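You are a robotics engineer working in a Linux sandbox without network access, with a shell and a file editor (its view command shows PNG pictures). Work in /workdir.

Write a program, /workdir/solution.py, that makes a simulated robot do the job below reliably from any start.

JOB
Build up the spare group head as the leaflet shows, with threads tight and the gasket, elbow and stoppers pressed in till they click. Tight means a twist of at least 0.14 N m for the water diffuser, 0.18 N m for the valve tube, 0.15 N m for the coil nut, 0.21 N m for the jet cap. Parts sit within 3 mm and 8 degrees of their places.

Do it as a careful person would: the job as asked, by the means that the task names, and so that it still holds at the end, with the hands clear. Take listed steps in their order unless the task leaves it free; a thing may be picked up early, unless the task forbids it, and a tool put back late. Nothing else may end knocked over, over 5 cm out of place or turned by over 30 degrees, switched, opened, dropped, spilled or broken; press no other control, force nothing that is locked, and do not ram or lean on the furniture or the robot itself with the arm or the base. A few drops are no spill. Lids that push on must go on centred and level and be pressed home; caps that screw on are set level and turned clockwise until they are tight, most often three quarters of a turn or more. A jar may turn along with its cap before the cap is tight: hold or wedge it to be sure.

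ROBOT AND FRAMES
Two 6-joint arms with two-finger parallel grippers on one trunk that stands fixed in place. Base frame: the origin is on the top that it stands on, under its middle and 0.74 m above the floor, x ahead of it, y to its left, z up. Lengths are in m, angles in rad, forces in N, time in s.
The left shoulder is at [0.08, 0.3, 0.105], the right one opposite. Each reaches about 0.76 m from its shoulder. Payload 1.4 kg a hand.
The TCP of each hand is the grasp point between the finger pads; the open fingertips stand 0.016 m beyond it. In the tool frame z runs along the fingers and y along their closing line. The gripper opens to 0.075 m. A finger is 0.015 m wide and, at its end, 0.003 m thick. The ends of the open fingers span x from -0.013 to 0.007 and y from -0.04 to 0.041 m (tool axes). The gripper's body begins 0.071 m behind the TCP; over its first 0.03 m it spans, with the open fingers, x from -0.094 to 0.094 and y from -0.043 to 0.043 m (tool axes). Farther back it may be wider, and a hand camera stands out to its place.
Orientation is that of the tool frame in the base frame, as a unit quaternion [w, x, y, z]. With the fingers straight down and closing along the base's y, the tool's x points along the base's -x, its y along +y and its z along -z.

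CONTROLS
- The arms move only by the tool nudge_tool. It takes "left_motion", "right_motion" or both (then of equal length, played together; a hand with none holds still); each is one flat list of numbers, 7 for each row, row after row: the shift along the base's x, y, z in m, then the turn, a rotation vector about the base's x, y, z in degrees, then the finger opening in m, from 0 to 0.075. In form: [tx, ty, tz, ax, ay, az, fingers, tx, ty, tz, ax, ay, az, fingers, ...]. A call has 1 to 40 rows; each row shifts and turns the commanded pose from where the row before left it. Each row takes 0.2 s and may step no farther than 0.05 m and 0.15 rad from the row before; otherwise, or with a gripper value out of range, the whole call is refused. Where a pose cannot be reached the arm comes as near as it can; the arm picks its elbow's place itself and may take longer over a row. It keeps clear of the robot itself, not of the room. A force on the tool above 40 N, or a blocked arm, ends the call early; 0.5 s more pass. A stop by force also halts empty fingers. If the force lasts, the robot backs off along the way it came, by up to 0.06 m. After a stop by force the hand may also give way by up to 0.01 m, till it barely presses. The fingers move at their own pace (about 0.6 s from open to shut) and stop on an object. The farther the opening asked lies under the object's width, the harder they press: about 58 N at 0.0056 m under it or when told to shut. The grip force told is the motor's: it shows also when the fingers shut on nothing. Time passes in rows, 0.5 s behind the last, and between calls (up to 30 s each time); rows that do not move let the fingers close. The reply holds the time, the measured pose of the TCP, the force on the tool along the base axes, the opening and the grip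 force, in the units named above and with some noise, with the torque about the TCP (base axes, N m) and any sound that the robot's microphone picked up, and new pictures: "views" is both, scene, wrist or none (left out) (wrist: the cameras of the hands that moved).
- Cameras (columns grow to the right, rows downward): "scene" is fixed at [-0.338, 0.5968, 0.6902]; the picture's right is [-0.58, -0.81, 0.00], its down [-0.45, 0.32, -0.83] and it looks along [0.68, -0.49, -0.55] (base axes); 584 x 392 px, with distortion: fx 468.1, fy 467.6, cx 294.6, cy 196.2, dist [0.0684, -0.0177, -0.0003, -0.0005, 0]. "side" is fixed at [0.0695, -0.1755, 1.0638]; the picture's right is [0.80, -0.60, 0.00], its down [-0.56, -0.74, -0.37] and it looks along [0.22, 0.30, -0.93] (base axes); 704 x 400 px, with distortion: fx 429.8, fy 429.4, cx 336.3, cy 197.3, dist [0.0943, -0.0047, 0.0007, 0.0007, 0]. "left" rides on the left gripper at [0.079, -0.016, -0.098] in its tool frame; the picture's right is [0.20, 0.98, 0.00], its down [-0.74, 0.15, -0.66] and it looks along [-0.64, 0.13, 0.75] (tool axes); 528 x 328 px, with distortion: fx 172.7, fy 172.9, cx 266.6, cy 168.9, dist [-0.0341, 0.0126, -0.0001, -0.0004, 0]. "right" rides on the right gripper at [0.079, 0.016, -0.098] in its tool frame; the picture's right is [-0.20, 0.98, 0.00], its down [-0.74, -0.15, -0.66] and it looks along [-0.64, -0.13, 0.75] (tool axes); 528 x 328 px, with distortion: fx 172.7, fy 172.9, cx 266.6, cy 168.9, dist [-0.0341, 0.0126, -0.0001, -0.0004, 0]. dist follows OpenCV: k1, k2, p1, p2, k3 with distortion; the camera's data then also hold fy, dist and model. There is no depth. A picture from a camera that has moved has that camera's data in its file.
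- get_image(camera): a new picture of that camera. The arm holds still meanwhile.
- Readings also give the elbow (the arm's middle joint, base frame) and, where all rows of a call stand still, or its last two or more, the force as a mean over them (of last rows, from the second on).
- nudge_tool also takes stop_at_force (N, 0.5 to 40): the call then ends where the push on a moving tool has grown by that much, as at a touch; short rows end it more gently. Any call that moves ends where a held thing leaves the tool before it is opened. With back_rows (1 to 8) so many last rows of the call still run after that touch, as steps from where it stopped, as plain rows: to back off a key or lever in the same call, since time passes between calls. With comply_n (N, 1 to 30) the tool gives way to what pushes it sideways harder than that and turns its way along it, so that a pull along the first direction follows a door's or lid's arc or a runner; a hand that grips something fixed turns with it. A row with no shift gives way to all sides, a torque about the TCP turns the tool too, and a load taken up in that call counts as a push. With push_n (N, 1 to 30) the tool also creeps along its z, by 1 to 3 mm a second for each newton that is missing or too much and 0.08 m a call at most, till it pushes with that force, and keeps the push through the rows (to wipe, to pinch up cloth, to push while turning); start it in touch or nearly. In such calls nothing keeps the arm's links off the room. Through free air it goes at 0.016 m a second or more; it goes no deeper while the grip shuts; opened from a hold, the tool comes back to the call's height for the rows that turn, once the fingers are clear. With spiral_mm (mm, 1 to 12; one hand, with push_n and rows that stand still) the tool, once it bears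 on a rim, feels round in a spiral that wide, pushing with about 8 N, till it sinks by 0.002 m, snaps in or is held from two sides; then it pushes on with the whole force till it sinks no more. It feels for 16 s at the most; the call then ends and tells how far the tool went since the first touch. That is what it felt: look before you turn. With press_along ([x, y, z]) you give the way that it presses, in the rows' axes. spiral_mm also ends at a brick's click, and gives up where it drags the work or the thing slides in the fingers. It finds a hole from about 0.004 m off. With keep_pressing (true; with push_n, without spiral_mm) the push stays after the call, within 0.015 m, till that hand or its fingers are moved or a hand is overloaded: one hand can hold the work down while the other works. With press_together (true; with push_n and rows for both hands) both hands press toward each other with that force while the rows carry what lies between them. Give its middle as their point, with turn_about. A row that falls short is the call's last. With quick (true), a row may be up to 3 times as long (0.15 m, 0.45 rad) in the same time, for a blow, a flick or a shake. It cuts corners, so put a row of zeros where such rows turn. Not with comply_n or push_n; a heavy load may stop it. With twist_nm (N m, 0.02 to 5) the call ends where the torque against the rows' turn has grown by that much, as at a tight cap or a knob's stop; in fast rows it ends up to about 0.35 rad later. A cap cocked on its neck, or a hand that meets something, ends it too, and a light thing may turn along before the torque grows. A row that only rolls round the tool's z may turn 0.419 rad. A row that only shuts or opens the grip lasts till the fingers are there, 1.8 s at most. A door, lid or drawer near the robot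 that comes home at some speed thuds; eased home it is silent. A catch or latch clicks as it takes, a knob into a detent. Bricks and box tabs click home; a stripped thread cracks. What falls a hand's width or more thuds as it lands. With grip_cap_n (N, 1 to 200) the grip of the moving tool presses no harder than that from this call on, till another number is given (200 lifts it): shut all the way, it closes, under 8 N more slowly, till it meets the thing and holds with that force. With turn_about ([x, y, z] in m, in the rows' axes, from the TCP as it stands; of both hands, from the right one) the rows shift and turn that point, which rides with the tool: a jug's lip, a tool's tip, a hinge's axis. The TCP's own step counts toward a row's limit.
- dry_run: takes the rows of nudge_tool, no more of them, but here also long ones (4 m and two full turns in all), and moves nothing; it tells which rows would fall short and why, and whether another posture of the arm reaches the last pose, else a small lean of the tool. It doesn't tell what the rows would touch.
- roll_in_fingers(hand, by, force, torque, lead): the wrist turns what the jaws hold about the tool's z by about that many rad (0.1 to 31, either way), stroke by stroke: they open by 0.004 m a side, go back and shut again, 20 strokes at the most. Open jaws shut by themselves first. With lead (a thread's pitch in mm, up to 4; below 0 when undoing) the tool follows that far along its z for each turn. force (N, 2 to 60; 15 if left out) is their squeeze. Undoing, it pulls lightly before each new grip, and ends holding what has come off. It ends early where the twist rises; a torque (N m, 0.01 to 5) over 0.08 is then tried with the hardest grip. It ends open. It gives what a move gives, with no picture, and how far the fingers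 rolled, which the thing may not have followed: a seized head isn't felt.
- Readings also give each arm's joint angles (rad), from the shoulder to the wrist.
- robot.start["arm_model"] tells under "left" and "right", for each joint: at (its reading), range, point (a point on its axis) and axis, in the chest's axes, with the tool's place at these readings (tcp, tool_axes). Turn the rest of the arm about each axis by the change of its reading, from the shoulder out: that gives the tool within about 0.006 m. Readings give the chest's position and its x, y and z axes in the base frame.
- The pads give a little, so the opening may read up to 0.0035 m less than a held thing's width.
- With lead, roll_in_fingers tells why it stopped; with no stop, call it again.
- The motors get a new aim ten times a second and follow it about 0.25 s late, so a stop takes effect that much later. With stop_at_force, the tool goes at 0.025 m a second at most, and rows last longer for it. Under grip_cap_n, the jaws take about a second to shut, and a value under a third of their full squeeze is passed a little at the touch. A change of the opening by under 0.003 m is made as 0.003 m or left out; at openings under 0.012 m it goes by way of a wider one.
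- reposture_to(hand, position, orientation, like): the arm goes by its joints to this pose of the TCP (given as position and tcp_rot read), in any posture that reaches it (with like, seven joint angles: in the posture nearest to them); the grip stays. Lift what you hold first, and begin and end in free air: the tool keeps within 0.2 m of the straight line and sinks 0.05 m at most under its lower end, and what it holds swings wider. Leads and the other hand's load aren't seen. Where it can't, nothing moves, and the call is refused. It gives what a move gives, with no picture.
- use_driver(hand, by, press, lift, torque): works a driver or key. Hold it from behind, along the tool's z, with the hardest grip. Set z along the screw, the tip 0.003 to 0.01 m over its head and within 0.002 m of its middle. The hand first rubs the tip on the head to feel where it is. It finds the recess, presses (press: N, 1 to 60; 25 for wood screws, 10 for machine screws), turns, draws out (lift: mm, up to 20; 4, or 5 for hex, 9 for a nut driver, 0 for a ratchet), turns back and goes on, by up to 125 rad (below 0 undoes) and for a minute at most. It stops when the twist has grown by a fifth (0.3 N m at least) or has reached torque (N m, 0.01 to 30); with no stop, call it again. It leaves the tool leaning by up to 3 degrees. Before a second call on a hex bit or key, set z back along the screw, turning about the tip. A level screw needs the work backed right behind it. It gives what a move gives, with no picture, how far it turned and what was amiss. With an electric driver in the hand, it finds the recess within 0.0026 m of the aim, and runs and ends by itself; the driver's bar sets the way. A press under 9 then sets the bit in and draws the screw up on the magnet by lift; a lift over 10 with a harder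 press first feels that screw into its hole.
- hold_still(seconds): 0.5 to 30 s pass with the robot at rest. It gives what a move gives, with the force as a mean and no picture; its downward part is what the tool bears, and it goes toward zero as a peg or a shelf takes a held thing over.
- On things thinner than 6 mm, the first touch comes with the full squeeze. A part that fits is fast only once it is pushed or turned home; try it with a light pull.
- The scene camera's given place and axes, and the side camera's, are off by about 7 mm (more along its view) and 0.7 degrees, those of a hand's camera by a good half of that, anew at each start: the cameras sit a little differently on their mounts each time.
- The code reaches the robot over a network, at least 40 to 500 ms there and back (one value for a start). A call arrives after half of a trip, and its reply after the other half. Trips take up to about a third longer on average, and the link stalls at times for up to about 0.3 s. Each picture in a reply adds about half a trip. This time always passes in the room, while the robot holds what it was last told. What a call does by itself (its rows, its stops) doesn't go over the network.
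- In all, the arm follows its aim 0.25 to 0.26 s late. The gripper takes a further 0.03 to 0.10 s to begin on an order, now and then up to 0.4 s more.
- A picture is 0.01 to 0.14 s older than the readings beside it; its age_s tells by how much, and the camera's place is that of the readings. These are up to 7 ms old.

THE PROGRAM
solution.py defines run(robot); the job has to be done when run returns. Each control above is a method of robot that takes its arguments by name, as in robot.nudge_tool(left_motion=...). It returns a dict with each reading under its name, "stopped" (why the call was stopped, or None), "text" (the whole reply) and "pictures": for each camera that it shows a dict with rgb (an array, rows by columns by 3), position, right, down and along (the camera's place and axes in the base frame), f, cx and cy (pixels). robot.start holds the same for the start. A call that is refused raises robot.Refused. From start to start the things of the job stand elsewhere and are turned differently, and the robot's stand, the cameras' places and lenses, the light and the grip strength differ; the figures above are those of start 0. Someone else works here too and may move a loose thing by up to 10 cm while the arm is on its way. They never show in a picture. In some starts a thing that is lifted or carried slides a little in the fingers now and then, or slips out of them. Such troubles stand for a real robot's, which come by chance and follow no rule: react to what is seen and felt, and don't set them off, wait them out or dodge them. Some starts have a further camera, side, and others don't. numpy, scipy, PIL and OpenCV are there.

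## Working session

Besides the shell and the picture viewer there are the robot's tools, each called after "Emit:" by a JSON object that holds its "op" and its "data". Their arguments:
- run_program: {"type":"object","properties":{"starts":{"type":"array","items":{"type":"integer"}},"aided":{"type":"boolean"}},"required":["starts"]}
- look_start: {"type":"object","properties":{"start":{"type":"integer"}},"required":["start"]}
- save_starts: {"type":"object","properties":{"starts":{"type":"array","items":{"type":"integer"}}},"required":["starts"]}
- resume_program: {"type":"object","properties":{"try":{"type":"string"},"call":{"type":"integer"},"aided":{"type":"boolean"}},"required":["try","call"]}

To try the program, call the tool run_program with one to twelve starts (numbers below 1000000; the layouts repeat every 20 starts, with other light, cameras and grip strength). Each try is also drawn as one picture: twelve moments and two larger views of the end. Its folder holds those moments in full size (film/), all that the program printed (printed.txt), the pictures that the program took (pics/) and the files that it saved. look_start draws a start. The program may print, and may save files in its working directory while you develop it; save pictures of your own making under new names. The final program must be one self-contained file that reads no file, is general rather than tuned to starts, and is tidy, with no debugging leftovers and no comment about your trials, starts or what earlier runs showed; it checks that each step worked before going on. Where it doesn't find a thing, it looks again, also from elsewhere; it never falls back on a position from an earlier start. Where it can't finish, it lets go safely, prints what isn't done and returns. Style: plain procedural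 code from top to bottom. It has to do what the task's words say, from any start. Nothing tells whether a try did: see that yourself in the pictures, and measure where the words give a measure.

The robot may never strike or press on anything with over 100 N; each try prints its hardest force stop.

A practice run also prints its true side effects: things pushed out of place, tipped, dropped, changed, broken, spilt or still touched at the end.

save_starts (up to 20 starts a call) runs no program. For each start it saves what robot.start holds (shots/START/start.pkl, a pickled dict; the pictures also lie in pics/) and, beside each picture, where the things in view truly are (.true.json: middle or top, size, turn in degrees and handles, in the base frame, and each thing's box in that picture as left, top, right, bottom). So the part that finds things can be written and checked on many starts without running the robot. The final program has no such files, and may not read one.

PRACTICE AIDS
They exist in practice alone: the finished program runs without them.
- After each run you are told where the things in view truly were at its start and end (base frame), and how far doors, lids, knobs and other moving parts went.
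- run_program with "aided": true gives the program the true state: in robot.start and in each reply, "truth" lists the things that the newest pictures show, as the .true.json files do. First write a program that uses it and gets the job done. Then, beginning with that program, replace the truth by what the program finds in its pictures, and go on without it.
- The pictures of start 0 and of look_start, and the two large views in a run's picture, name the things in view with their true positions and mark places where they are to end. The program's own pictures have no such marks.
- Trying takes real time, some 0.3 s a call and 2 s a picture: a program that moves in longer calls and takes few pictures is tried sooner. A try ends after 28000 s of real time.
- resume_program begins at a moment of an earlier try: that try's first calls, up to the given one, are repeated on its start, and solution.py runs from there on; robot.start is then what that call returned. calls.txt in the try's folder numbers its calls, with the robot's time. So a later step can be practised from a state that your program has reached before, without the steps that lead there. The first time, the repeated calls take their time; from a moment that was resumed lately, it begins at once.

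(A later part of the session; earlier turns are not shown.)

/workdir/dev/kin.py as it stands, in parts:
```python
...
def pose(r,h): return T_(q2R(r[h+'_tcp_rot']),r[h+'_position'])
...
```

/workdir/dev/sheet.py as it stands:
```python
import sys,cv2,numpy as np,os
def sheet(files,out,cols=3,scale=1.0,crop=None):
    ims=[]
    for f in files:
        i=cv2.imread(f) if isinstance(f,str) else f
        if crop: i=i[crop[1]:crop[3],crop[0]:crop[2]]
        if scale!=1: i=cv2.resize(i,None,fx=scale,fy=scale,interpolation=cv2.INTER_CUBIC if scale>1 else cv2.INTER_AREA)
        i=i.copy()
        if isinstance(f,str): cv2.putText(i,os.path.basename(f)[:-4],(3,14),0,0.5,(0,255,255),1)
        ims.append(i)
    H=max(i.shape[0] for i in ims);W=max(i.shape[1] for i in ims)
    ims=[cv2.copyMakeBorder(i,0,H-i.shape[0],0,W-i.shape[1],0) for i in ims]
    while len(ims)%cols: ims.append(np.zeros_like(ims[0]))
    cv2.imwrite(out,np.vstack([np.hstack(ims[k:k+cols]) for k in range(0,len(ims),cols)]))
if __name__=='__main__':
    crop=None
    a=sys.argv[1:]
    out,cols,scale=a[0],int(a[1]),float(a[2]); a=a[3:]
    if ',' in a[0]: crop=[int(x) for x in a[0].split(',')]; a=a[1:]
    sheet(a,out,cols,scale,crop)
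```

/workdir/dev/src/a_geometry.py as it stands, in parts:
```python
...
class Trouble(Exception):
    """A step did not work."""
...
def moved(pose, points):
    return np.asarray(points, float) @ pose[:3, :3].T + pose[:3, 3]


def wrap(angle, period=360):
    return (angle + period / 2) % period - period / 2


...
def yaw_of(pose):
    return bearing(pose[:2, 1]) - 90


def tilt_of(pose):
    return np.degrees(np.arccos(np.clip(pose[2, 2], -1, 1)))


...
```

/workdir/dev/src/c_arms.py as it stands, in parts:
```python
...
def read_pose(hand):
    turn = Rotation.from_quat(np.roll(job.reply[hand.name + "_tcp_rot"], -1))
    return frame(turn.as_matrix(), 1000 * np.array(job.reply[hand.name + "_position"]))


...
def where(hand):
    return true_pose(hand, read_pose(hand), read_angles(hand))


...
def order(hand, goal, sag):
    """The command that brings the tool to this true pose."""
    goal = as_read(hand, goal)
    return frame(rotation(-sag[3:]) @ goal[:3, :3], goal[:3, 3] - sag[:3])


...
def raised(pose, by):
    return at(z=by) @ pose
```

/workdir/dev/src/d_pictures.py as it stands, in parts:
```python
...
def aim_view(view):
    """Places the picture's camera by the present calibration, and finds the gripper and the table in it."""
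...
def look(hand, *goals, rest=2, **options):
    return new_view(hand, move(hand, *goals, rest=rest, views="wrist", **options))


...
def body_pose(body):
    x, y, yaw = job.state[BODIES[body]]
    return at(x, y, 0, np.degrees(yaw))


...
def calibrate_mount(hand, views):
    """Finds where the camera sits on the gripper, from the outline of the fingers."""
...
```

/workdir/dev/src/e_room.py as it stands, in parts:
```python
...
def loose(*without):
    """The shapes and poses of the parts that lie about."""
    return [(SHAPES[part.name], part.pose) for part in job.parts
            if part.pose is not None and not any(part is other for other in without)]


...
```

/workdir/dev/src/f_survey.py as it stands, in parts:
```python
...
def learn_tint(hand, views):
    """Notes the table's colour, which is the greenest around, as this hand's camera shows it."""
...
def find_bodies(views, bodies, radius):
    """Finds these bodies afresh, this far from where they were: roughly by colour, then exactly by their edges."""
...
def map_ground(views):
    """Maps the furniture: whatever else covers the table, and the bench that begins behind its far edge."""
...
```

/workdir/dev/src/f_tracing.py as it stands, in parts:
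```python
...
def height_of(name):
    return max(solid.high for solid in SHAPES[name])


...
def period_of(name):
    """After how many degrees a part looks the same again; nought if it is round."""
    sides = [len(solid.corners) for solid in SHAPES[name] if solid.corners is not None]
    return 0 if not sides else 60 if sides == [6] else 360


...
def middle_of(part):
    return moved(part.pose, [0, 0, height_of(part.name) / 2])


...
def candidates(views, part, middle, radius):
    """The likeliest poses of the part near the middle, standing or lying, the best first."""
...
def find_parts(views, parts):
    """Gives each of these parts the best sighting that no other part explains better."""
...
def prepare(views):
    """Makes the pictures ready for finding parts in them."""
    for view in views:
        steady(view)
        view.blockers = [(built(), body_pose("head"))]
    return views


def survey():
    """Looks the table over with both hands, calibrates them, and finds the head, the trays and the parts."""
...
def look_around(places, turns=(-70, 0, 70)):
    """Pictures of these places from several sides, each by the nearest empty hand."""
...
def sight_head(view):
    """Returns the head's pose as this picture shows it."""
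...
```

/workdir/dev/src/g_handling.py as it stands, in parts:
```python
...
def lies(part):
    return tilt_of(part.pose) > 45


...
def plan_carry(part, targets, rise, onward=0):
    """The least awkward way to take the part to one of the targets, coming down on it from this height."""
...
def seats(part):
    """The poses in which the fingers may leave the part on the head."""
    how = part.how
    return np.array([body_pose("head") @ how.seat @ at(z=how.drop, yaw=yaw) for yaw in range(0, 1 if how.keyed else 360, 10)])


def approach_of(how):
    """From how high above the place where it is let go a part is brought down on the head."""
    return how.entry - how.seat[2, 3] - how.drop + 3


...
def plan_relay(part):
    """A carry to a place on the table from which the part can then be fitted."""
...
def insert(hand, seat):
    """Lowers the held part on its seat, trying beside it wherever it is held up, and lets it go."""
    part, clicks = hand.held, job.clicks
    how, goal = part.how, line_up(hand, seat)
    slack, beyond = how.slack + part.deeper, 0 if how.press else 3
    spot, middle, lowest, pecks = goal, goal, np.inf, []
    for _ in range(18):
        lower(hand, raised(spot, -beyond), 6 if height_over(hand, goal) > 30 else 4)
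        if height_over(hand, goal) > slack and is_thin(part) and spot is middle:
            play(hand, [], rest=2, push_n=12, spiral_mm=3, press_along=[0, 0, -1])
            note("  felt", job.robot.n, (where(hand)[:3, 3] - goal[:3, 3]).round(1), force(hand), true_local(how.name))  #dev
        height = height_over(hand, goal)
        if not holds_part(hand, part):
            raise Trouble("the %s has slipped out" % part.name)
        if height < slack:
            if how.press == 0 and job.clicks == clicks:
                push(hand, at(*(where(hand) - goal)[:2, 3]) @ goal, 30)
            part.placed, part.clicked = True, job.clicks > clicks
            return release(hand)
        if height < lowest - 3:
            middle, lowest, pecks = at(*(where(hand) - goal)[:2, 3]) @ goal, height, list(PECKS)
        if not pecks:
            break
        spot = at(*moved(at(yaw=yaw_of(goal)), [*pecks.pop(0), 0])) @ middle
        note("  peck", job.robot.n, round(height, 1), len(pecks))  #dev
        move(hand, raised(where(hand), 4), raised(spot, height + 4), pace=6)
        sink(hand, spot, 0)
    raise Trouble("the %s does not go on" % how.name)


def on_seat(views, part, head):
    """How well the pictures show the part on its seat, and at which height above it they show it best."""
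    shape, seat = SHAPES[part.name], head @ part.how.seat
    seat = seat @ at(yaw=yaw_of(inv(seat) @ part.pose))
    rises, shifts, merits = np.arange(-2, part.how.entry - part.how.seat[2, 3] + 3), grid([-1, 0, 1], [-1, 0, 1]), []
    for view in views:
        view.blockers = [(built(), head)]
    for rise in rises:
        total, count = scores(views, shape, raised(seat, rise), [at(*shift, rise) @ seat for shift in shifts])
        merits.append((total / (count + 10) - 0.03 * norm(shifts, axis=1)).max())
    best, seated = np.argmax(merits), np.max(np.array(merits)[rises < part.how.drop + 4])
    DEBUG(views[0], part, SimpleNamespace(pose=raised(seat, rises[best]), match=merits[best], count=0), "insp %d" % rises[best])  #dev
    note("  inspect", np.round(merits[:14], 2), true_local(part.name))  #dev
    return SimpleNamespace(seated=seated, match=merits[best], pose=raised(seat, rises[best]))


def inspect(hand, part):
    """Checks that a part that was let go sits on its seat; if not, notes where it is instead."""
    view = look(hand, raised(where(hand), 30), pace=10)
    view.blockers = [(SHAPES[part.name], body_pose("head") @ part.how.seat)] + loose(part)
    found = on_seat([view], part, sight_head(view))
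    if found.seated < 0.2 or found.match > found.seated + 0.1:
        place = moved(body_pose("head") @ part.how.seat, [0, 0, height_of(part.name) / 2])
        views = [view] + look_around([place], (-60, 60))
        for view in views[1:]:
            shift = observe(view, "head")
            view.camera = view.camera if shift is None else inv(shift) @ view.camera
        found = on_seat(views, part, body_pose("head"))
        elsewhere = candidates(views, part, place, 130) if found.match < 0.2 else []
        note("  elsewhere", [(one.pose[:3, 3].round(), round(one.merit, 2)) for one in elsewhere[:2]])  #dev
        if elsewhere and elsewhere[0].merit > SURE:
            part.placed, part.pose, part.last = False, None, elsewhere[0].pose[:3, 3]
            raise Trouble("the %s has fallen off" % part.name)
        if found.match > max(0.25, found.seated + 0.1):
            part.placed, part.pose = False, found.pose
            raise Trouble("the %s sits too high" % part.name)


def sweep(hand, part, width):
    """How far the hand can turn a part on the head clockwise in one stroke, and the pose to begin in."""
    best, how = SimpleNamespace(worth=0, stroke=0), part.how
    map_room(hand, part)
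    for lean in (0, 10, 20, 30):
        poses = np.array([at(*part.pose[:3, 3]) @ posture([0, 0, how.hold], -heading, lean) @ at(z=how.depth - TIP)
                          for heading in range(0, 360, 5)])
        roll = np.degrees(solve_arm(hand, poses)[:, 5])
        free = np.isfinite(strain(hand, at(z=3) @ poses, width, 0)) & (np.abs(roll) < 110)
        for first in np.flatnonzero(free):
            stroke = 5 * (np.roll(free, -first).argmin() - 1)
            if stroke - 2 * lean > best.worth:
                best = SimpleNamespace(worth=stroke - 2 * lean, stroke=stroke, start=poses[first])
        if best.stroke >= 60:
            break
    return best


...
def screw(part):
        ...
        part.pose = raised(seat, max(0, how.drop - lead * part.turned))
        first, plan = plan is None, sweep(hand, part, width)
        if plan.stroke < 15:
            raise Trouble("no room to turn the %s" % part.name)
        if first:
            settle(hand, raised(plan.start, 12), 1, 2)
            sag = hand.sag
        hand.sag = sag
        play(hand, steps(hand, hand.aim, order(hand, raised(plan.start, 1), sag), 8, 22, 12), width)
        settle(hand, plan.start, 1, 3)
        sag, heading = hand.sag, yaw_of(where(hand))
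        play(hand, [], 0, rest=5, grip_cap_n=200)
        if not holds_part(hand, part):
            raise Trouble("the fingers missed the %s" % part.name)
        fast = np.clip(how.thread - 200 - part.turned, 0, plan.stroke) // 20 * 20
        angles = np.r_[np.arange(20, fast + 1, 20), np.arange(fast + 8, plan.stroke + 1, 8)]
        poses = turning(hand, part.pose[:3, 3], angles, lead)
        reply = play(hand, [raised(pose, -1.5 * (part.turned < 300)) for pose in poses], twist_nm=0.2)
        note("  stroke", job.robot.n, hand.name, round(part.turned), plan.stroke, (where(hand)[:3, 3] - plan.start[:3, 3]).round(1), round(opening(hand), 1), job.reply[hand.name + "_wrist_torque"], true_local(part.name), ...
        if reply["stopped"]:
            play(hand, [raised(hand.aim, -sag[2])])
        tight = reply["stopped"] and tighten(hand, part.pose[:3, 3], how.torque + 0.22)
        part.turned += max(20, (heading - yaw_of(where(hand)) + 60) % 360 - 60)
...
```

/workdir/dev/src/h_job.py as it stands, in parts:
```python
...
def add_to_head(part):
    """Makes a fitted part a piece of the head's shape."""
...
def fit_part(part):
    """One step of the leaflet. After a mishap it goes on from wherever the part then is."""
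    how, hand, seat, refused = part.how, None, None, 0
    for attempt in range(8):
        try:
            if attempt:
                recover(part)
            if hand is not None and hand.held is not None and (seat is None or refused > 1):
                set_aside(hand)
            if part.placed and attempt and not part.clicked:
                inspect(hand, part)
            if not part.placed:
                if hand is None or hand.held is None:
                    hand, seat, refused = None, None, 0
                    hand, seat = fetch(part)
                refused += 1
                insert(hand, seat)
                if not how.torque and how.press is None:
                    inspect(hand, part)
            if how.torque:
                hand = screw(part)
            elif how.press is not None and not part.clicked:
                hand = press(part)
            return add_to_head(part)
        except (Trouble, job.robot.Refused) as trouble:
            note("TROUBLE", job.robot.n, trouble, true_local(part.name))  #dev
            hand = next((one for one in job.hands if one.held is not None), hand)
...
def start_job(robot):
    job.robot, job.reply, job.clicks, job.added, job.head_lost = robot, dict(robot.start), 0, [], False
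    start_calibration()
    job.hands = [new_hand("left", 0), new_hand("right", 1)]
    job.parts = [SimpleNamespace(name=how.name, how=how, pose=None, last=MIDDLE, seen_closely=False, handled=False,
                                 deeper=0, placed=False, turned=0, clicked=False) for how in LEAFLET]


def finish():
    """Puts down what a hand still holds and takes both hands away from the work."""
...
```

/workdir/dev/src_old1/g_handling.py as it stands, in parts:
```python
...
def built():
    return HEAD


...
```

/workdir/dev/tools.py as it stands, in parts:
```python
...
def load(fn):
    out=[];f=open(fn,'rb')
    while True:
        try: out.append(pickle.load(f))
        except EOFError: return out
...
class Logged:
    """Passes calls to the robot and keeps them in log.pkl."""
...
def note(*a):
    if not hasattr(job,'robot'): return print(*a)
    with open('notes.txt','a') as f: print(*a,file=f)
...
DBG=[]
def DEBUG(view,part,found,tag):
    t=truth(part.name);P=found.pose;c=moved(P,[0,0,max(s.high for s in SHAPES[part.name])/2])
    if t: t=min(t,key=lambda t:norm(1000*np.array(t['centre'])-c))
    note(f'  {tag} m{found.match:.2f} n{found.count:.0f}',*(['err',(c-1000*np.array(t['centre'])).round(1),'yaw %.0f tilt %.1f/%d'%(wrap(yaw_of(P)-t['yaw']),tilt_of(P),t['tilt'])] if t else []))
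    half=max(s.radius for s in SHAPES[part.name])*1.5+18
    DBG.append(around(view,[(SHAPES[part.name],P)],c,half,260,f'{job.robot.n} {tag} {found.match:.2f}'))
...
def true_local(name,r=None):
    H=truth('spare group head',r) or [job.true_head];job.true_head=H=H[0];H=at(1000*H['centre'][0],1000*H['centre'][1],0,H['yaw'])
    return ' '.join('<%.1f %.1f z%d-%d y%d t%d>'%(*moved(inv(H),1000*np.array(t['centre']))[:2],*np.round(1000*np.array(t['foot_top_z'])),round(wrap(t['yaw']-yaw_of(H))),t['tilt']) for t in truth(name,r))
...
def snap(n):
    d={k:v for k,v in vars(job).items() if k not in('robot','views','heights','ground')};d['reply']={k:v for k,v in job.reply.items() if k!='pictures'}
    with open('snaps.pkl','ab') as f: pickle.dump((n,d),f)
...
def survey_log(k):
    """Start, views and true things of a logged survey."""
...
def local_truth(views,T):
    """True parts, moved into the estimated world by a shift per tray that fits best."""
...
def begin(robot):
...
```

```bash
cd /workdir; cat dev/tools.py dev/build.py solution.py dev/s.sh dev/both.sh; cat dev/t16.py dev/t25.py dev/t27.py dev/t28.py
```

```text
import sys,os,pickle,json,glob,copy
sys.path.insert(0,'/workdir/dev')
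import build
for _f in sorted(glob.glob('/workdir/dev/src/*.py')): exec(compile(open(_f).read(),_f,'exec'),globals())
from sheet import sheet
np.set_printoptions(precision=2,suppress=True,linewidth=170)
def load(fn):
    out=[];f=open(fn,'rb')
    while True:
        try: out.append(pickle.load(f))
        except EOFError: return out
def offline(start):
    start_job(SimpleNamespace(start=start));del job.robot;job.left,job.right=job.hands
def view_of(r,h):
    job.reply={**job.reply,**r};return new_view(getattr(job,h),r)
def draw(view,items,scale=3,crop=None,rot=True,label=''):
    im=np.clip(view.image[...,::-1],0,255).astype('u1');x0=y0=0
    if crop is not None:
        x0,y0,x1,y1=[int(v) for v in crop];x0,y0=int(np.clip(x0,-300,528)),int(np.clip(y0,-300,328));x1,y1=x0+int(crop[2]-crop[0]),y0+int(crop[3]-crop[1])
        im=cv2.copyMakeBorder(im,400,400,400,400,0)[y0+400:y1+400,x0+400:x1+400]
    im=cv2.resize(im,None,fx=scale,fy=scale,interpolation=cv2.INTER_CUBIC)
    for k,it in enumerate(items):
        if isinstance(it,tuple):
            uv=project(view,moved(it[1],outline(view,it[0],it[1],2.5)[:,:3]));uv=uv[nearest(view.free,uv)]
        else: uv=it
        for u in uv:
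            if np.abs(u).max()<2500: cv2.circle(im,tuple((((u-[x0,y0]+.5)*scale-.5)*16).astype(int)),12,[(255,0,255),(0,0,255),(0,255,255),(255,255,0)][k%4],-1,cv2.LINE_AA,4)
    if rot: im=cv2.rotate(im,cv2.ROTATE_180)
    if label: cv2.putText(im,label,(2,12),0,.45,(0,255,255),1)
    return im
def around(view,items,point,half=30,size=240,label=''):
    u=project(view,np.array(point,float));return draw(view,items,size/(2*half),(u[0]-half,u[1]-half,u[0]+half,u[1]+half),label=label)
class Logged:
    """Passes calls to the robot and keeps them in log.pkl."""
    def __init__(s,robot,first=0): s.r=robot;s.n=first;s.Refused=robot.Refused;s.start=robot.start;s.put('start',{},robot.start)
    def put(s,name,kw,r):
        r={**r,'pictures':{k:v for k,v in r.get('pictures',{}).items() if name!='start' or k in('left','right')}}
        with open('log.pkl','ab') as f: pickle.dump((s.n,name,kw,r),f)
    def __getattr__(s,name):
        def call(**kw):
            snap(s.n);r=getattr(s.r,name)(**kw);s.n+=1;s.put(name,kw,r)
            for h in(job.left,job.right): h.last_aim=h.aim;h.last_width=h.width
            t=extra_text(r);job.truths=(getattr(job,'truths',[])+[r['truth']])[-1:] if r.get('truth') else getattr(job,'truths',[])
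            if t: note(f'  #{s.n} {name}:',t)
            return r
        return call
def extra_text(r): return ' | '.join(l for l in r['text'].split('\n') if not l.startswith(('clock','left_','right_','chest','left joints','right joints','truth','stops so far')))
def note(*a):
    if not hasattr(job,'robot'): return print(*a)
    with open('notes.txt','a') as f: print(*a,file=f)
def checkpoint(name):
    d={k:v for k,v in vars(job).items() if k not in('robot','views')};d['reply']={k:v for k,v in job.reply.items() if k!='pictures'}
    pickle.dump((job.robot.n,d),open(f'cp_{name}.pkl','wb'));note('CHECKPOINT',name,'call',job.robot.n)
def restore(robot,path):
    n,d=pickle.load(open('/workdir/runs/'+path,'rb'));vars(job).update(d);job.robot=Logged(robot,n);job.reply={**job.reply,**robot.start}
def truth(name,r=None):
    t=(r or job.reply).get('truth');t=t.get('things',t) if isinstance(t,dict) else t
    return [x for x in t or [] if x['name']==name]
def show(hand,tag=''):
    W=where(hand);e=untwist(read_pose(hand)@inv(hand.aim))[3:]
    note(f'#{job.robot.n}',tag,hand.name[0],W[:3,3].round(1),'lag',(read_pose(hand)[:3,3]-hand.aim[:3,3]).round(1),np.degrees(e).round(1),'F',force(hand),'M',job.reply[hand.name+'_wrist_torque'],'w',round(opening(hand),1),job.reply[hand.name+'_grasp_force'])
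def save(im,name): cv2.imwrite(name+'.png',im)
DBG=[]
def DEBUG(view,part,found,tag):
    t=truth(part.name);P=found.pose;c=moved(P,[0,0,max(s.high for s in SHAPES[part.name])/2])
    if t: t=min(t,key=lambda t:norm(1000*np.array(t['centre'])-c))
    note(f'  {tag} m{found.match:.2f} n{found.count:.0f}',*(['err',(c-1000*np.array(t['centre'])).round(1),'yaw %.0f tilt %.1f/%d'%(wrap(yaw_of(P)-t['yaw']),tilt_of(P),t['tilt'])] if t else []))
    half=max(s.radius for s in SHAPES[part.name])*1.5+18
    DBG.append(around(view,[(SHAPES[part.name],P)],c,half,260,f'{job.robot.n} {tag} {found.match:.2f}'))
def flush(cols=6):
    snap(job.robot.n)
    if DBG: sheet(DBG,'dbg.png',cols)
def true_local(name,r=None):
    H=truth('spare group head',r) or [job.true_head];job.true_head=H=H[0];H=at(1000*H['centre'][0],1000*H['centre'][1],0,H['yaw'])
    return ' '.join('<%.1f %.1f z%d-%d y%d t%d>'%(*moved(inv(H),1000*np.array(t['centre']))[:2],*np.round(1000*np.array(t['foot_top_z'])),round(wrap(t['yaw']-yaw_of(H))),t['tilt']) for t in truth(name,r))
def true_parts(things):
    out=[]
    for t in things:
        if t['name'] in SHAPES:
            P=at(1000*t['centre'][0],1000*t['centre'][1],1000*t['foot_top_z'][0],t['yaw'])
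            P=P@at(y={'solenoid coil':5,'drain elbow':-6.5}.get(t['name'],0));out.append(SimpleNamespace(name=t['name'],pose=P))
    return out
def part_named(name,k=0): return [p for p in job.parts if p.name==name][k]

def snap(n):
    d={k:v for k,v in vars(job).items() if k not in('robot','views','heights','ground')};d['reply']={k:v for k,v in job.reply.items() if k!='pictures'}
    with open('snaps.pkl','ab') as f: pickle.dump((n,d),f)
    if hasattr(job,'ground') and not os.path.exists('ground.pkl'): pickle.dump(job.ground,open('ground.pkl','wb'))
def resume(robot,run,n):
    """State just before call n+1 of that run."""
    run=glob.glob('/workdir/runs/%03d_*'%run)[0];d=dict(load(run+'/snaps.pkl'))[n];vars(job).update(d)
    if os.path.exists(run+'/ground.pkl'): job.ground=pickle.load(open(run+'/ground.pkl','rb'))
    for h in(job.left,job.right):
        h.aim,h.width=getattr(h,'last_aim',h.aim),getattr(h,'last_width',h.width)
        if job.reply.get('stopped'): h.aim=read_pose(h)
    if robot: job.robot=Logged(robot,n);job.reply={**job.reply,**robot.start}
    return job.left,job.right

def survey_log(k):
    """Start, views and true things of a logged survey."""
    log=load((glob.glob('/workdir/runs/03[12]_start%d/log.pkl'%k))[0]);start=log[0][3];offline(start);views=[];T={}
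    for n,nm,kw,r in log:
        job.reply={**job.reply,**r}
        for h in('left','right'):
            if h in r['pictures']: views.append(new_view(getattr(job,h),r))
        t=r.get('truth') or [];t=t.get('things',t) if isinstance(t,dict) else t
        for x in t: T[x['name'],tuple(np.round(x['centre'],2))]=x
    return views,list(T.values())
def VERBOSE(*a): pass
def true_head(T):
    H=[t for t in T if t['name']=='spare group head'][0];return at(1000*H['centre'][0],1000*H['centre'][1],0,H['yaw'])
def calibrated(k):
    views,T=survey_log(k);job.state,job.doubt,job.left.tint,job.right.tint=pickle.load(open(f'/tmp/cal/{k}.pkl','rb'))
    for v in views: aim_view(v)
    return views,T
def local_truth(views,T):
    """True parts, moved into the estimated world by a shift per tray that fits best."""
    parts=true_parts(T);G=body_pose('head')@inv(true_head(T))
    for side in(1,-1):
        own=[p for p in parts if side*(p.pose[1,3]-body_pose('head')[1,3])>0];sh=grid(span(20,1.5),span(20,1.5));tot=0
        for p in own:
            p.pose=G@p.pose
            if p.name in('water diffuser','valve seal','blue gasket','coil nut','coil washer','copper ring'):
                tot=tot+scores(best_views(views,p.pose[:3,3]),SHAPES[p.name],p.pose,[at(*s)@p.pose for s in sh],4)[0]
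        for p in own: p.pose=at(*sh[tot.argmax()])@p.pose
    return parts

def FOUND(part,found):
    if hasattr(job,'robot'): note('  found',part.name,middle_of(part).round(),'tilt %.0f merit %.2f'%(tilt_of(part.pose),found.merit))
def OBSERVED(view,body,found,change,chi):
    note('   obs',body,'m%.2f n%d'%(found.match,found.count),np.r_[change[:3],np.degrees(change[3:])].round(1),'chi %.0f'%chi)
def begin(robot):
    job.robot=None;L=Logged.__new__(Logged);start_job(robot);job.left,job.right=job.hands;job.robot=Logged(robot)
def steps_of(ks):
    todo=[p for k in ks for p in job.parts if p.how.name==LEAFLET[k].name and p.how.seat[1,3]==LEAFLET[k].seat[1,3]]
    import time,traceback
    for p in todo:
        note('STEP',p.name,job.robot.n,'clock',job.reply['clock'],time.strftime('%H:%M:%S'));job.current=p
        try: fit_part(p);note('DONE',p.name,true_local(p.name))
        except Exception: note('FAILED',traceback.format_exc()[-900:]);break
        finally: flush(8)
import glob,os
d=os.path.dirname(os.path.abspath(__file__))
def source(): return ''.join(open(f).read() for f in sorted(glob.glob(d+'/src/*.py')))
if __name__=='__main__': open(d+'/sol.py','w').write(source())
import sys; sys.path.insert(0,'/workdir/dev')
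from tools import *
def run(robot):
    begin(robot);k=int(os.getcwd().split('start')[-1]);note('start',k)
    survey()
    steps_of([[0,1,2,14,15],[3,4,5,6],[7,8,9,10,11,12,13]][k%3])
#!/bin/bash
# short notes of runs: dev/s.sh 033 [starts]
r=$1; shift; cd /workdir/runs
for d in $(if [ $# = 0 ]; then ls -d ${r}_*; else for k in "$@"; do echo ${r}_start$k; done; fi); do echo "== $d"; grep -E "^(STEP|TROUBLE|FAILED|DONE|  tight after| plan|[A-Za-z.]*(Error|Trouble|Refused))|heard|left the tool" $d/notes.txt | cut -c1-${W:-150}; done
#!/bin/bash
export OMP_NUM_THREADS=1; cd /workdir; python dev/$1 0 1 2 3 4 5 6 7 8 9 > /tmp/o1 2>&1 & python dev/$1 10 11 12 13 14 15 16 17 18 19 > /tmp/o2 2>&1; wait; cat /tmp/o1 /tmp/o2
import sys; sys.path.insert(0,'/workdir/dev')
import tools,time
from tools import *
os.makedirs('/tmp/cal',exist_ok=True)
for k in map(int,sys.argv[1:]):
    views,T=survey_log(k);t0=time.process_time();out=[]
    tools.VERBOSE=lambda w:out.append(np.round(w))
    for h in(job.left,job.right):
        own=[v for v in views if v.hand is h];calibrate_mount(h,own[1:6])
        for v in own: aim_view(v)
        learn_tint(h,own)
        for v in own: note_table(v)
    find_bodies(views,BODIES)
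    t0=time.process_time()-t0
    e=inv(true_head(T))@body_pose('head')
    res=[];bad=[]
    for b in BODIES:
        for i,v in enumerate(views):
            if in_sight(v,b)>.25:
                f=fit([v],body_shape(b),body_pose(b),spread(3,3,3,1,1,1),(5,4,3,3),method=by_colour);d=(inv(v.camera)@f.pose)[:3,3],(inv(v.camera)@body_pose(b))[:3,3];res.append(norm(d[0]-d[1]))
                if f.match<.35: bad.append('%s%d:%d'%(b[0],i,100*f.match))
    print(k,'t%.0f'%t0,'head err',e[:2,3].round(1),'%.1f'%yaw_of(e),*[np.r_[body_pose(b)[:2,3],yaw_of(body_pose(b))].round() for b in list(BODIES)[1:]],'res %.1f/%.1f'%(np.median(res),max(res)),*out,bad,flush=True)
    pickle.dump((job.state,job.doubt,job.left.tint,job.right.tint),open(f'/tmp/cal/{k}.pkl','wb'))
import sys; sys.path.insert(0,'/workdir/dev')
import tools
from tools import *
import time
ORDER=[['blue gasket','shower cup','solenoid coil'],['valve seal','water diffuser','coil washer','coil nut','copper ring','red stopper','red stopper','valve tube'],['jet cap','jet strainer','drain elbow'],['valve plunger','flow jet']]
for k in map(int,sys.argv[1:]):
    views,T=calibrated(k);map_ground(views)
    for v in views: steady(v)
    TP=local_truth(views,T);job.parts=[SimpleNamespace(name=n,pose=None,merit=0) for g in ORDER for n in g];t0=time.process_time();out=[];C=[];tools.VERBOSE=C.extend
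    for g in ORDER: find_parts(views,[p for p in job.parts if p.name in g],[280,0],700)
    t1=time.process_time()
    for p in job.parts:
        if p.pose is None: find_parts(views,[p],[280,0],700,True);print('lying',p.name,p.merit)
        if p.pose is None: p.pose=at()
    for p in job.parts:
        tp=min([q for q in TP if q.name==p.name],key=lambda q:norm(q.pose[:2,3]-p.pose[:2,3]));d=norm(middle_of(p)[:2]-tp.pose[:2,3])
        nxt=max([f.merit for f,q in C if q is p and norm(f.pose[:2,3]-p.pose[:2,3])>12 and vacant(p,f.pose[None,:3,3])[0]]+[0])
        out.append((p.name,p.merit,nxt,d,abs(wrap(yaw_of(p.pose)-yaw_of(tp.pose),period_of(p.name) or 1)),0,p.pose))
    print(k,'t%.0f'%(t1-t0),['%s %.2f d%.0f y%.0f'%(o[0],o[1],o[3],o[4]) for o in out if (o[3]>5 or o[4]>8) and o[0]!='red stopper'],flush=True)
    pickle.dump(out,open(f'/tmp/cal/f{k}.pkl','wb'))
import sys; sys.path.insert(0,'/workdir/dev')
import tools
from tools import *
import time
for k in map(int,sys.argv[1:]):
    views,T=calibrated(k);map_ground(views);F=pickle.load(open(f'/tmp/cal/f{k}.pkl','rb'));TP=local_truth(views,T);used=set();out=[];t0=time.process_time()
    for p in job.parts:
        i=[i for i,o in enumerate(F) if o[0]==p.name and i not in used][0];used.add(i);p.pose=F[i][6] if F[i][1] else [q for q in TP if q.name==p.name][0].pose
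    for p in list(job.parts):
        pl=plan_fitting(p,p.pose);s=p.name.split()[1][:4]+':'
        if pl.cost<np.inf: s+='%s%.0f/%.0f'%(pl.hand.name[0],pl.cost,180-tilt_of(pl.hold))
        else:
            try: pl=plan_relay(p);s+='RELAY%s%s'%(pl.hand.name[0],pl.target[:2,3].round())
            except Trouble: s+='NONE'
        if p.how.torque:
            p.pose=body_pose('head')@p.how.seat;s+='(%d)'%max(sweep(h,p,p.how.width+12)[0] for h in job.hands)
        out.append(s);add_to_head(p)
    print(k,'t%.0f'%(time.process_time()-t0),*out,flush=True)
import sys,re; sys.path.insert(0,'/workdir/dev')
from tools import *
offline(pickle.load(open('/workdir/shots/0/start.pkl','rb')))
rows=[]
for d in sorted(glob.glob('/workdir/runs/%s_*'%sys.argv[1])):
    N=open(d+'/notes.txt').read().split('\n');L={n:(kw,r) for n,_,kw,r in load(d+'/log.pkl')}
    H=[t for t in (L[0][1]['truth']['things'] if isinstance(L[0][1]['truth'],dict) else L[0][1]['truth']) if t['name']=='spare group head']
    if not H: H=[t for n in L for t in truth('spare group head',L[n][1])]
    hy=H[0]['yaw'];held=[]
    for i,l in enumerate(N):
        if l.startswith('STEP'): name=re.match(r'STEP (\D+) \d',l).group(1);held=[];first=True
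        if l.startswith(' plan'): hand=l.split()[2];lean=l.split()[6]
        m=re.match(r'  held (\S+):(\S+) m(\S+)',l)
        if m: held.append('%s:%s/%s'%m.groups())
        if l.startswith('  over') and first:
            first=False;n=int(l.split()[1]);pts=[]
            for k in range(i,i+3):
                m=re.search(r'<(\S+) (\S+) z',N[k])
                if m: pts.append([float(m.group(1)),float(m.group(2))])
            how=[h for h in LEAFLET if h.name==name][0];p=np.mean(pts,0)-how.seat[:2,3]-[0,{'solenoid coil':-5,'drain elbow':6.5}.get(name,0)]
            if name=='red stopper': p[1]=abs(np.mean(pts,0)[1])-32.5
            job.reply={**job.reply,**L[n][1]};P=read_pose(getattr(job,hand));heading=bearing(-P[:2,0])
            e=(at(yaw=hy-heading)[:2,:2]@p)
            rows.append('%-15s %s %s lean %2s ahead %5.1f left %5.1f  %s'%(name,d[-2:],hand[0],lean,*e,' '.join(held)))
print('\n'.join(sorted(rows)))
```

```bash
cd /workdir; grep -n "def steps" -A16 dev/src_old2/c_arms.py; grep -n "def screw" -A48 dev/src_old2/g_handling.py; grep -h -i "refus" runs/033*/notes.txt | head
```

```text
119:def steps(hand, start, goal, pace, roll=8):
120-    """Poses along a straight line; the wrist rolls the way that its joint allows."""
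121-    radials = [bearing(pose[:2, 3] - hand.base) for pose in (start, goal)]
122-    first, last = (radial + wrap(yaw_of(pose) - radial) for radial, pose in zip(radials, (start, goal)))
123-    level = at(yaw=-first) @ start
124-    tilt = untwist(inv(level) @ at(yaw=-last) @ goal) * [0, 0, 0, 1, 1, 1]
125-    shift = goal[:3, 3] - start[:3, 3]
126-    if norm(shift) > 4 or norm(tilt) > 0.05 or tilt_of(start) < 174:
127-        roll = min(8, pace / 2)
128-    count = int(max(norm(shift) / pace, (abs(last - first) + np.degrees(norm(tilt))) / roll)) + 1
129-    return [frame((at(yaw=first + share * (last - first)) @ level @ twist(share * tilt))[:3, :3],
130-                  start[:3, 3] + share * shift) for share in np.arange(1, count + 1) / count]
131-
132-
133-def play(hand, poses, width=None, rest=0, **options):
134-    """Leads the commanded pose through these poses, given as they will be read."""
135-    hand.width = hand.width if width is None else float(np.clip(width, 0, 75))
289:def screw(part):
290-    """Turns a part that sits on its thread clockwise, stroke by stroke, until it is tight. Returns the hand."""
291-    how, width, turned = part.how, part.how.width + 12, 0
292-    seat = body_pose("head") @ how.seat
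293-    part.pose = raised(seat, THREAD)
294-    hand = max(job.hands, key=lambda hand: sweep(hand, part, width)[0] - norm(where(hand)[:3, 3] - seat[:3, 3]) / 10)
295-    if sweep(hand, part, width)[0] < 20:
296-        raise Trouble("no room to turn the %s" % part.name)
297-    above = raised(sweep(hand, part, width)[1], 25)
298-    view = new_view(hand, travel(hand, above, width, rest=2, views="wrist"))
299-    view.blockers = [(SHAPES[part.name], part.pose)] + loose(part)
300-    seat = sight_head(view) @ how.seat
301-    settle(hand, raised(sweep(hand, part, width)[1], 12), 1)
302-    while turned < 1700:
303-        part.pose = raised(seat, THREAD * max(0, 1 - turned / 1080))
304-        _, start, stroke = sweep(hand, part, width)
305-        move(hand, start, width=width, pace=40, roll=22)
306-        settle(hand, start, 1)
307-        play(hand, [], 0, rest=5, grip_cap_n=200)
308-        if not how.width - 4 < opening(hand) < how.width * 1.16 + 2:
309-            raise Trouble("the fingers missed the %s" % part.name)
310-        first, fast = yaw_of(where(hand)), np.clip(880 - turned, 0, stroke) // 20 * 20
311-        angles = np.r_[np.arange(20, fast + 1, 20), np.arange(fast + 8, stroke + 1, 8)]
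312-        reply = play(hand, [raised(pose, -1.5) for pose in turning(hand, part.pose[:3, 3], angles)], twist_nm=0.2)
313-        note("  stroke", job.robot.n, hand.name, round(turned), stroke, (where(hand)[:3, 3] - start[:3, 3]).round(1), opening(hand), job.reply[hand.name + "_wrist_torque"], true_local(part.name))  #dev
314-        tight = reply["stopped"] and tighten(hand, part.pose[:3, 3], how.torque + 0.22)
315-        turned += max(20, (first - yaw_of(where(hand)) + 60) % 360 - 60)
316-        play(hand, [], width, rest=2)
317-        if tight:
318-            note("  tight after", round(turned))  #dev
319-            return hand
320-    raise Trouble("the %s did not come tight" % part.name)
321-
322-
323-def press(part):
324-    """Pushes a part that lies on its seat home with the fingertips. Returns the hand."""
325-    how, choices = part.how, []
326-    top = body_pose("head") @ how.seat @ at(z=height_of(part.name))
327-    for hand in job.hands:
328-        map_room(hand, part)
329-        for lean in (0, 10, 20):
330-            poses = np.array([top @ posture([0, 0, 0], heading, lean) @ at(z=-TIP) for heading in range(0, 360, 10)])
331-            cost = strain(hand, at(z=12) @ poses, how.press, 20) + lean / 2 + norm(where(hand)[:3, 3] - top[:3, 3]) / 100
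332-            choices.append((cost.min(), hand, poses[cost.argmin()]))
333-    cost, hand, goal = min(choices, key=lambda choice: choice[0])
334-    if cost == np.inf:
335-        raise Trouble("no room to press the %s" % part.name)
336-    view = new_view(hand, travel(hand, raised(goal, 30), max(how.press, 40), rest=2, views="wrist"))
337-    goal = inv(body_pose("head")) @ goal
```

```bash
cd /workdir; python - <<'EOF'
import re
def sub(f,a,b,n=1):
    s=open(f).read(); assert a in s,(f,a); open(f,'w').write(s.replace(a,b) if n==0 else s.replace(a,b,n))
g='dev/src/g_handling.py'
sub(g,"order(hand, raised(plan.start, 1), sag), 8, 22, 12), width)","order(hand, raised(plan.start, 1), sag), 40, 22), width)")
sub(g,"fast = np.clip(how.thread - 200 - part.turned, 0, plan.stroke) // 20 * 20","fast = np.clip(how.thread - 200 - part.turned, 0, plan.stroke) // 20 * 20 * (tilt_of(plan.start) > 175)")
sub(g,"part.placed, part.clicked = True, job.clicks > clicks","part.placed, part.clicked, part.turned = True, job.clicks > clicks, 0")
s=open(g).read()
a=s.index("def inspect(");b=s.index("def sweep(")
s=s[:a]+'''def inspect(part, views):
    """Checks that a part that was let go sits on its seat, with more pictures if these leave a doubt."""
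    place = moved(body_pose("head") @ part.how.seat, [0, 0, height_of(part.name) / 2])
    for view in views:
        view.blockers = [(SHAPES[part.name], body_pose("head") @ part.how.seat)] + loose(part)
        view.camera = inv(sight_head(view) @ inv(body_pose("head"))) @ view.camera
    found = on_seat(views, part)
    if found.seated > 0.2 and found.match < found.seated + 0.1:
        return
    more = look_around([place], (-60, 60))
    for view in more:
        view.camera = inv(sight_head(view) @ inv(body_pose("head"))) @ view.camera
    found = on_seat(views + more, part)
    elsewhere = candidates(views + more, part, place, 130) if found.match < 0.2 else []
    note("  elsewhere", [(one.pose[:3, 3].round(), round(one.merit, 2)) for one in elsewhere[:2]])  #dev
    if elsewhere and elsewhere[0].merit > SURE:
        part.placed, part.pose, part.last = False, None, elsewhere[0].pose[:3, 3]
        raise Trouble("the %s has fallen off" % part.name)
    if found.match > max(0.25, found.seated + 0.1):
        part.placed, part.pose = False, found.pose
        raise Trouble("the %s sits too high" % part.name)


'''+s[b:]
s=s.replace('''def on_seat(views, part, head):''','''def on_seat(views, part):''').replace('''    shape, seat = SHAPES[part.name], head @ part.how.seat
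''','''    shape, seat = SHAPES[part.name], body_pose("head") @ part.how.seat
''').replace("view.blockers = [(built(), head)]","view.blockers = [(built(), body_pose(\"head\"))]")
s=s.replace("DEBUG(views[0], part, SimpleNamespace(pose=raised(seat, rises[best]), match=merits[best], count=0), \"insp %d\" % rises[best])  #dev","[DEBUG(view, part, SimpleNamespace(pose=raised(seat, rises[best]), match=merits[best], count=0), \"insp %d\" % rises[best]) for view in views[-2:]]  #dev")
open(g,'w').write(s)
h='dev/src/h_job.py'
sub(h,"""not part.clicked:
                inspect(hand, part)""","""not part.clicked:
                inspect(part, [])""")
sub(h,"""how.press is None:
                    inspect(hand, part)""","""how.press is None:
                    inspect(part, [look(hand, raised(where(hand), 30), pace=10)])""")
open(h,'a').write('''

def run(robot):
    start_job(robot)
    try:
        survey()
        for part in list(job.parts):
            STEP(part)  #dev
            fit_part(part)
            DONE(part)  #dev
        print("The group head is built up.")
    except (Trouble, robot.Refused) as trouble:
        print("Stopped because %s. Not fitted: %s." % (trouble, ", ".join(part.name for part in job.parts)))
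    try:
        finish()
    except (Trouble, robot.Refused) as trouble:
        print("The hands could not be put away: %s." % trouble)
''')
t='dev/tools.py'
s=open(t).read()
s=s.replace("for h in(job.left,job.right): h.last_aim=h.aim;h.last_width=h.width","for h in job.hands: h.last_aim=h.aim;h.last_width=h.width")
s=s[:s.index("def begin(robot)")]+'''import time,traceback
def STEP(p): job.current=p;note('STEP',p.name,job.robot.n,'clock',job.reply['clock'],time.strftime('%H:%M:%S'))
def DONE(p): note('DONE',p.name,true_local(p.name));flush(8,p.name)
def flush(cols=8,name='end'):
    snap(job.robot.n)
    if DBG: sheet(DBG,'dbg_%03d_%s.png'%(job.robot.n,name.replace(' ','_')),min(cols,len(DBG)))
    DBG.clear()
def my_start(): return int(os.getcwd().split('start')[-1])
def dev_run(robot):
    try: run(Logged(robot))
    except Exception: note('FAILED',traceback.format_exc()[-1200:]);raise
    finally: flush();note('END',job.robot.n,job.reply['clock'],[p.name for p in job.parts])
def resume(robot,run,n):
    """State just before call n+1 of that run (e.g. '034_start3')."""
    run='/workdir/runs/'+run;d=dict(load(run+'/snaps.pkl'))[n];vars(job).update(d)
    job.ground,job.bare=pickle.load(open(run+'/ground.pkl','rb'));job.left,job.right=job.hands
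    for p in job.parts: p.how=min([h for h in LEAFLET if h.name==p.name],key=lambda h:abs(h.seat[1,3]-p.how.seat[1,3]))
    for h in job.hands:
        h.aim,h.width=getattr(h,'last_aim',h.aim),getattr(h,'last_width',h.width)
        if job.reply.get('stopped'): h.aim=read_pose(h)
    if robot: job.robot=Logged(robot,n);job.reply={**job.reply,**robot.start}
def dev_resume(robot,run,n,count=99):
    resume(robot,run,n)
    try:
        for p in list(job.parts)[:count]: STEP(p);fit_part(p);DONE(p)
        finish()
    except Exception: note('FAILED',traceback.format_exc()[-1200:])
    finally: flush();note('END',job.robot.n,job.reply['clock'],[p.name for p in job.parts])
'''
s=s.replace("if k not in('robot','views','heights','ground')}","if k not in('robot','views','heights','ground','bare','truths')}").replace("if hasattr(job,'ground') and not os.path.exists('ground.pkl'): pickle.dump(job.ground,open('ground.pkl','wb'))","if hasattr(job,'bare') and not os.path.exists('ground.pkl'): pickle.dump((job.ground,job.bare),open('ground.pkl','wb'))")
a=s.index("def resume(robot,run,n):");b=s.index("def survey_log")
s=s[:a]+s[b:]
s=s.replace("""def flush(cols=6):
    snap(job.robot.n)
    if DBG: sheet(DBG,'dbg.png',cols)
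""","")
open(t,'w').write(s)
EOF
cat > dev/t29.py <<'EOF'
# offline: survey from logs, detection errors and plan feasibility
import sys; sys.path.insert(0,'/workdir/dev')
import tools
from tools import *
import time
for k in map(int,sys.argv[1:]):
    views,T=survey_log(k);t0=time.process_time()
    for h in job.hands:
        own=[v for v in views if v.hand is h];calibrate_mount(h,own[1:6])
        for v in own: aim_view(v)
        learn_tint(h,own[1:])
    for v in views: aim_view(v)
    find_bodies(views,BODIES,1000);map_ground(views);prepare(views)
    M={};tools.FOUND=lambda p,f:M.__setitem__(id(p),f.merit)
    for names in BY_SIZE: find_parts(views,[p for p in job.parts if p.name in names])
    t1=time.process_time();TP=local_truth(views,T);out=[]
    pickle.dump({k:v for k,v in vars(job).items() if k!='reply'},open(f'/tmp/cal/j{k}.pkl','wb'))
    for p in job.parts:
        if p.pose is None: out.append(p.name+' NONE');continue
        tp=min([q for q in TP if q.name==p.name],key=lambda q:norm(q.pose[:2,3]-p.pose[:2,3]));d=norm(middle_of(p)[:2]-tp.pose[:2,3])
        y=abs(wrap(yaw_of(p.pose)-yaw_of(tp.pose),period_of(p.name) or 1))
        if (d>5 or y>8 or M[id(p)]<.5 or lies(p)) and p.name!='red stopper': out.append('%s m%.2f d%.0f y%.0f t%.0f'%(p.name,M[id(p)],d,y,tilt_of(p.pose)))
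    print(k,'t%.0f'%(t1-t0),out,flush=True);out=[]
    for p in list(job.parts):
        s=p.name.split()[1][:4]+':'
        if p.pose is not None:
            pl=plan_carry(p,seats(p),approach_of(p.how)+8)
            if pl.cost<45: s+='%s%.0f/%.0f'%(pl.hand.name[0],pl.cost,180-tilt_of(pl.hold))
            else:
                try: pl=plan_relay(p);s+='RELAY%s%s'%(pl.hand.name[0],pl.target[:2,3].round())
                except Trouble: s+='NONE'
        if p.how.torque:
            p.pose=body_pose('head')@p.how.seat;s+='(%d)'%max(sweep(h,p,p.how.width+12).stroke for h in job.hands)
        out.append(s);add_to_head(p)
    print('   t%.0f'%(time.process_time()-t1),*out,flush=True)
EOF
mkdir -p /tmp/cal; OMP_NUM_THREADS=1 timeout 500 python dev/t29.py 0
```

```text
0 t70 ['jet cap m0.49 d1 y1 t0']
   t6 diff:l0/0(230) cup:l0/0 gask:l0/0 jet:r0/0 stra:r0/0 ring:r0/0 cap:r2/0(230) seal:l0/0 plun:l0/0 tube:l0/0(230) coil:l3/10 wash:l2/5 nut:l2/10(230) elbo:l9/20 stop:r0/0 stop:r0/0
```

```bash
cd /workdir; cat > solution.py <<'EOF'
import sys; sys.path.insert(0,'/workdir/dev')
import tools
def run(robot): tools.dev_run(robot)
EOF
dev/both.sh t29.py
```

```text
Still running in the background as job /tmp/bash_jobs.1000/cf61c03c9212 (pid 6675).
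```

```bash
cat /tmp/bash_jobs.1000/cf61c03c9212/stdout
```

```text
0 t70 ['jet cap m0.49 d1 y1 t0']
   t6 diff:l0/0(230) cup:l0/0 gask:l0/0 jet:r0/0 stra:r0/0 ring:r0/0 cap:r2/0(230) seal:l0/0 plun:l0/0 tube:l0/0(230) coil:l3/10 wash:l2/5 nut:l2/10(230) elbo:l9/20 stop:r0/0 stop:r0/0
1 t50 []
   t6 diff:l0/0(230) cup:l0/0 gask:l0/0 jet:r0/0 stra:r0/0 ring:r1/0 cap:r0/0(230) seal:l0/0 plun:l0/0 tube:l1/0(230) coil:l8/15 wash:r1/5 nut:r1/5(230) elbo:r1/5 stop:r0/0 stop:r0/0
2 t91 []
   t16 diff:l0/0(230) cup:l1/0 gask:l0/0 jet:r4/15 stra:r4/15 ring:r4/15 cap:r7/15(230) seal:l0/0 plun:l0/0 tube:l0/0(230) coil:l11/10 wash:l4/15 nut:r4/15(230) elbo:RELAYr[150. -25.] stop:r7/20 stop:r10/25
3 t92 []
   t6 diff:l0/0(230) cup:l0/0 gask:l0/0 jet:r0/0 stra:r0/0 ring:r0/0 cap:r0/0(100) seal:l0/0 plun:l0/0 tube:l0/0(230) coil:l3/10 wash:r1/5 nut:r2/10(230) elbo:l17/25 stop:r0/0 stop:r0/0
4 t57 []
   t6 diff:l0/0(230) cup:l0/0 gask:l0/0 jet:r7/15 stra:r5/15 ring:r4/15 cap:r6/15(225) seal:l0/0 plun:l0/0 tube:l0/0(230) coil:l11/10 wash:l2/5 nut:l2/10(230) elbo:r9/15 stop:r10/25 stop:r7/20
5 t46 []
   t5 diff:l0/0(70) cup:l0/0 gask:l0/0 jet:r0/0 stra:r0/0 ring:r1/0 cap:r0/0(225) seal:l0/0 plun:l0/0 tube:l0/0(230) coil:l13/10 wash:r1/5 nut:r1/5(230) elbo:r3/5 stop:r1/5 stop:r0/0
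6 t73 ['flow jet NONE']
   t5 diff:l0/0(85) cup:l0/0 gask:l0/0 jet: stra:r1/5 ring:r1/5 cap:r1/5(230) seal:l0/0 plun:l0/0 tube:l0/0(230) coil:l8/5 wash:r3/10 nut:r2/10(230) elbo:r3/10 stop:r3/10 stop:r2/0
7 t69 ['valve tube m0.49 d1 y1 t0']
   t6 diff:l0/0(230) cup:l0/0 gask:l0/0 jet:r0/0 stra:r0/0 ring:r0/0 cap:r1/0(230) seal:l0/0 plun:l1/0 tube:l0/0(230) coil:l4/10 wash:r2/10 nut:r2/10(230) elbo:r5/10 stop:r0/0 stop:r0/0
8 t72 []
   t6 diff:l0/0(235) cup:l0/0 gask:l0/0 jet:l7/20 stra:r7/20 ring:r7/20 cap:r7/20(135) seal:l0/0 plun:l0/0 tube:l0/0(230) coil:l4/10 wash:l1/5 nut:l1/5(230) elbo:l3/10 stop:r16/25 stop:r2/10
9 t94 ['drain elbow m0.65 d1 y15 t0']
   t6 diff:l0/0(235) cup:l0/0 gask:l0/0 jet:l7/20 stra:l7/20 ring:l7/20 cap:l3/10(230) seal:l0/0 plun:l0/0 tube:l0/0(235) coil:l9/10 wash:l1/5 nut:l1/5(235) elbo:l8/0 stop:l12/25 stop:r10/25
10 t68 ['jet cap m0.48 d1 y0 t0']
   t6 diff:l0/0(235) cup:l0/0 gask:l0/0 jet:r2/10 stra:r2/10 ring:r2/10 cap:r3/0(230) seal:l0/0 plun:l0/0 tube:l0/0(230) coil:l9/0 wash:r2/10 nut:r2/10(230) elbo:r6/10 stop:r5/15 stop:r2/10
11 t72 ['jet strainer m0.84 d6 y0 t0', 'jet cap m0.51 d6 y0 t0']
   t6 diff:l0/0(245) cup:l0/0 gask:l0/0 jet:r7/20 stra:r7/20 ring:r7/20 cap:r9/20(235) seal:l0/0 plun:l0/0 tube:l0/0(235) coil:l6/10 wash:l2/5 nut:l2/10(235) elbo:r9/20 stop:r10/25 stop:r4/15
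12 t88 ['drain elbow m0.64 d0 y15 t0']
   t6 diff:l0/0(240) cup:l0/0 gask:l0/0 jet:r2/10 stra:r2/10 ring:r2/10 cap:r3/10(230) seal:l0/0 plun:l0/0 tube:l0/0(230) coil:l4/5 wash:l0/0 nut:l0/0(230) elbo:l2/5 stop:r4/15 stop:r1/5
13 t96 ['flow jet m0.69 d2 y9 t0', 'jet cap m0.49 d1 y2 t0']
   t6 diff:l0/0(230) cup:l0/0 gask:l0/0 jet:r0/0 stra:r1/0 ring:r0/0 cap:r1/5(100) seal:l0/0 plun:l0/0 tube:l0/0(230) coil:l3/10 wash:r2/10 nut:r2/10(230) elbo:l17/30 stop:r0/0 stop:r0/0
14 t94 ['jet strainer m0.63 d107 y0 t0', 'jet cap m0.47 d1 y2 t0', 'drain elbow m0.45 d106 y96 t0']
   t6 diff:l0/0(230) cup:l0/0 gask:l0/0 jet:r0/0 stra:r1/0 ring:r1/0 cap:r1/0(230) seal:l0/0 plun:l0/0 tube:l0/0(230) coil:l3/10 wash:r4/10 nut:r4/15(230) elbo:r6/15 stop:r0/0 stop:r1/0
15 t46 []
   t6 diff:l0/0(230) cup:l0/0 gask:l0/0 jet:r2/10 stra:r2/10 ring:r2/10 cap:r2/10(230) seal:l0/0 plun:l0/0 tube:l0/0(230) coil:l12/10 wash:r2/10 nut:r2/10(230) elbo:r7/15 stop:r7/10 stop:r4/15
16 t83 ['flow jet m0.53 d2 y26 t90']
   t12 diff:l0/0(230) cup:l0/0 gask:l0/0 jet:RELAYr[ 143. -183.] stra:r1/5 ring:r1/5 cap:r1/5(235) seal:l0/0 plun:l0/0 tube:l0/0(230) coil:l6/10 wash:r2/10 nut:r2/10(230) elbo:l18/20 stop:r0/0 stop:r2/10
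17 t77 []
   t6 diff:l0/0(80) cup:l0/0 gask:l0/0 jet:r0/0 stra:r0/0 ring:r1/0 cap:r1/0(230) seal:l0/0 plun:l1/5 tube:l1/5(230) coil:l14/20 wash:r1/5 nut:r1/5(225) elbo:r1/5 stop:r1/0 stop:r0/0
18 t94 []
   t6 diff:l0/0(225) cup:l0/0 gask:l0/0 jet:r0/0 stra:r0/0 ring:r0/0 cap:r0/0(235) seal:l0/0 plun:l0/0 tube:l0/0(230) coil:l2/10 wash:r1/5 nut:r2/5(230) elbo:r8/5 stop:r0/0 stop:r0/0
19 t79 ['flow jet m0.52 d3 y27 t90']
   t6 diff:l0/0(230) cup:l0/0 gask:l0/0 jet:r32/60 stra:r2/10 ring:r1/5 cap:r2/10(240) seal:l0/0 plun:l0/0 tube:l0/0(235) coil:l4/5 wash:l1/5 nut:l2/10(235) elbo:l11/10 stop:r1/0 stop:r4/15
```

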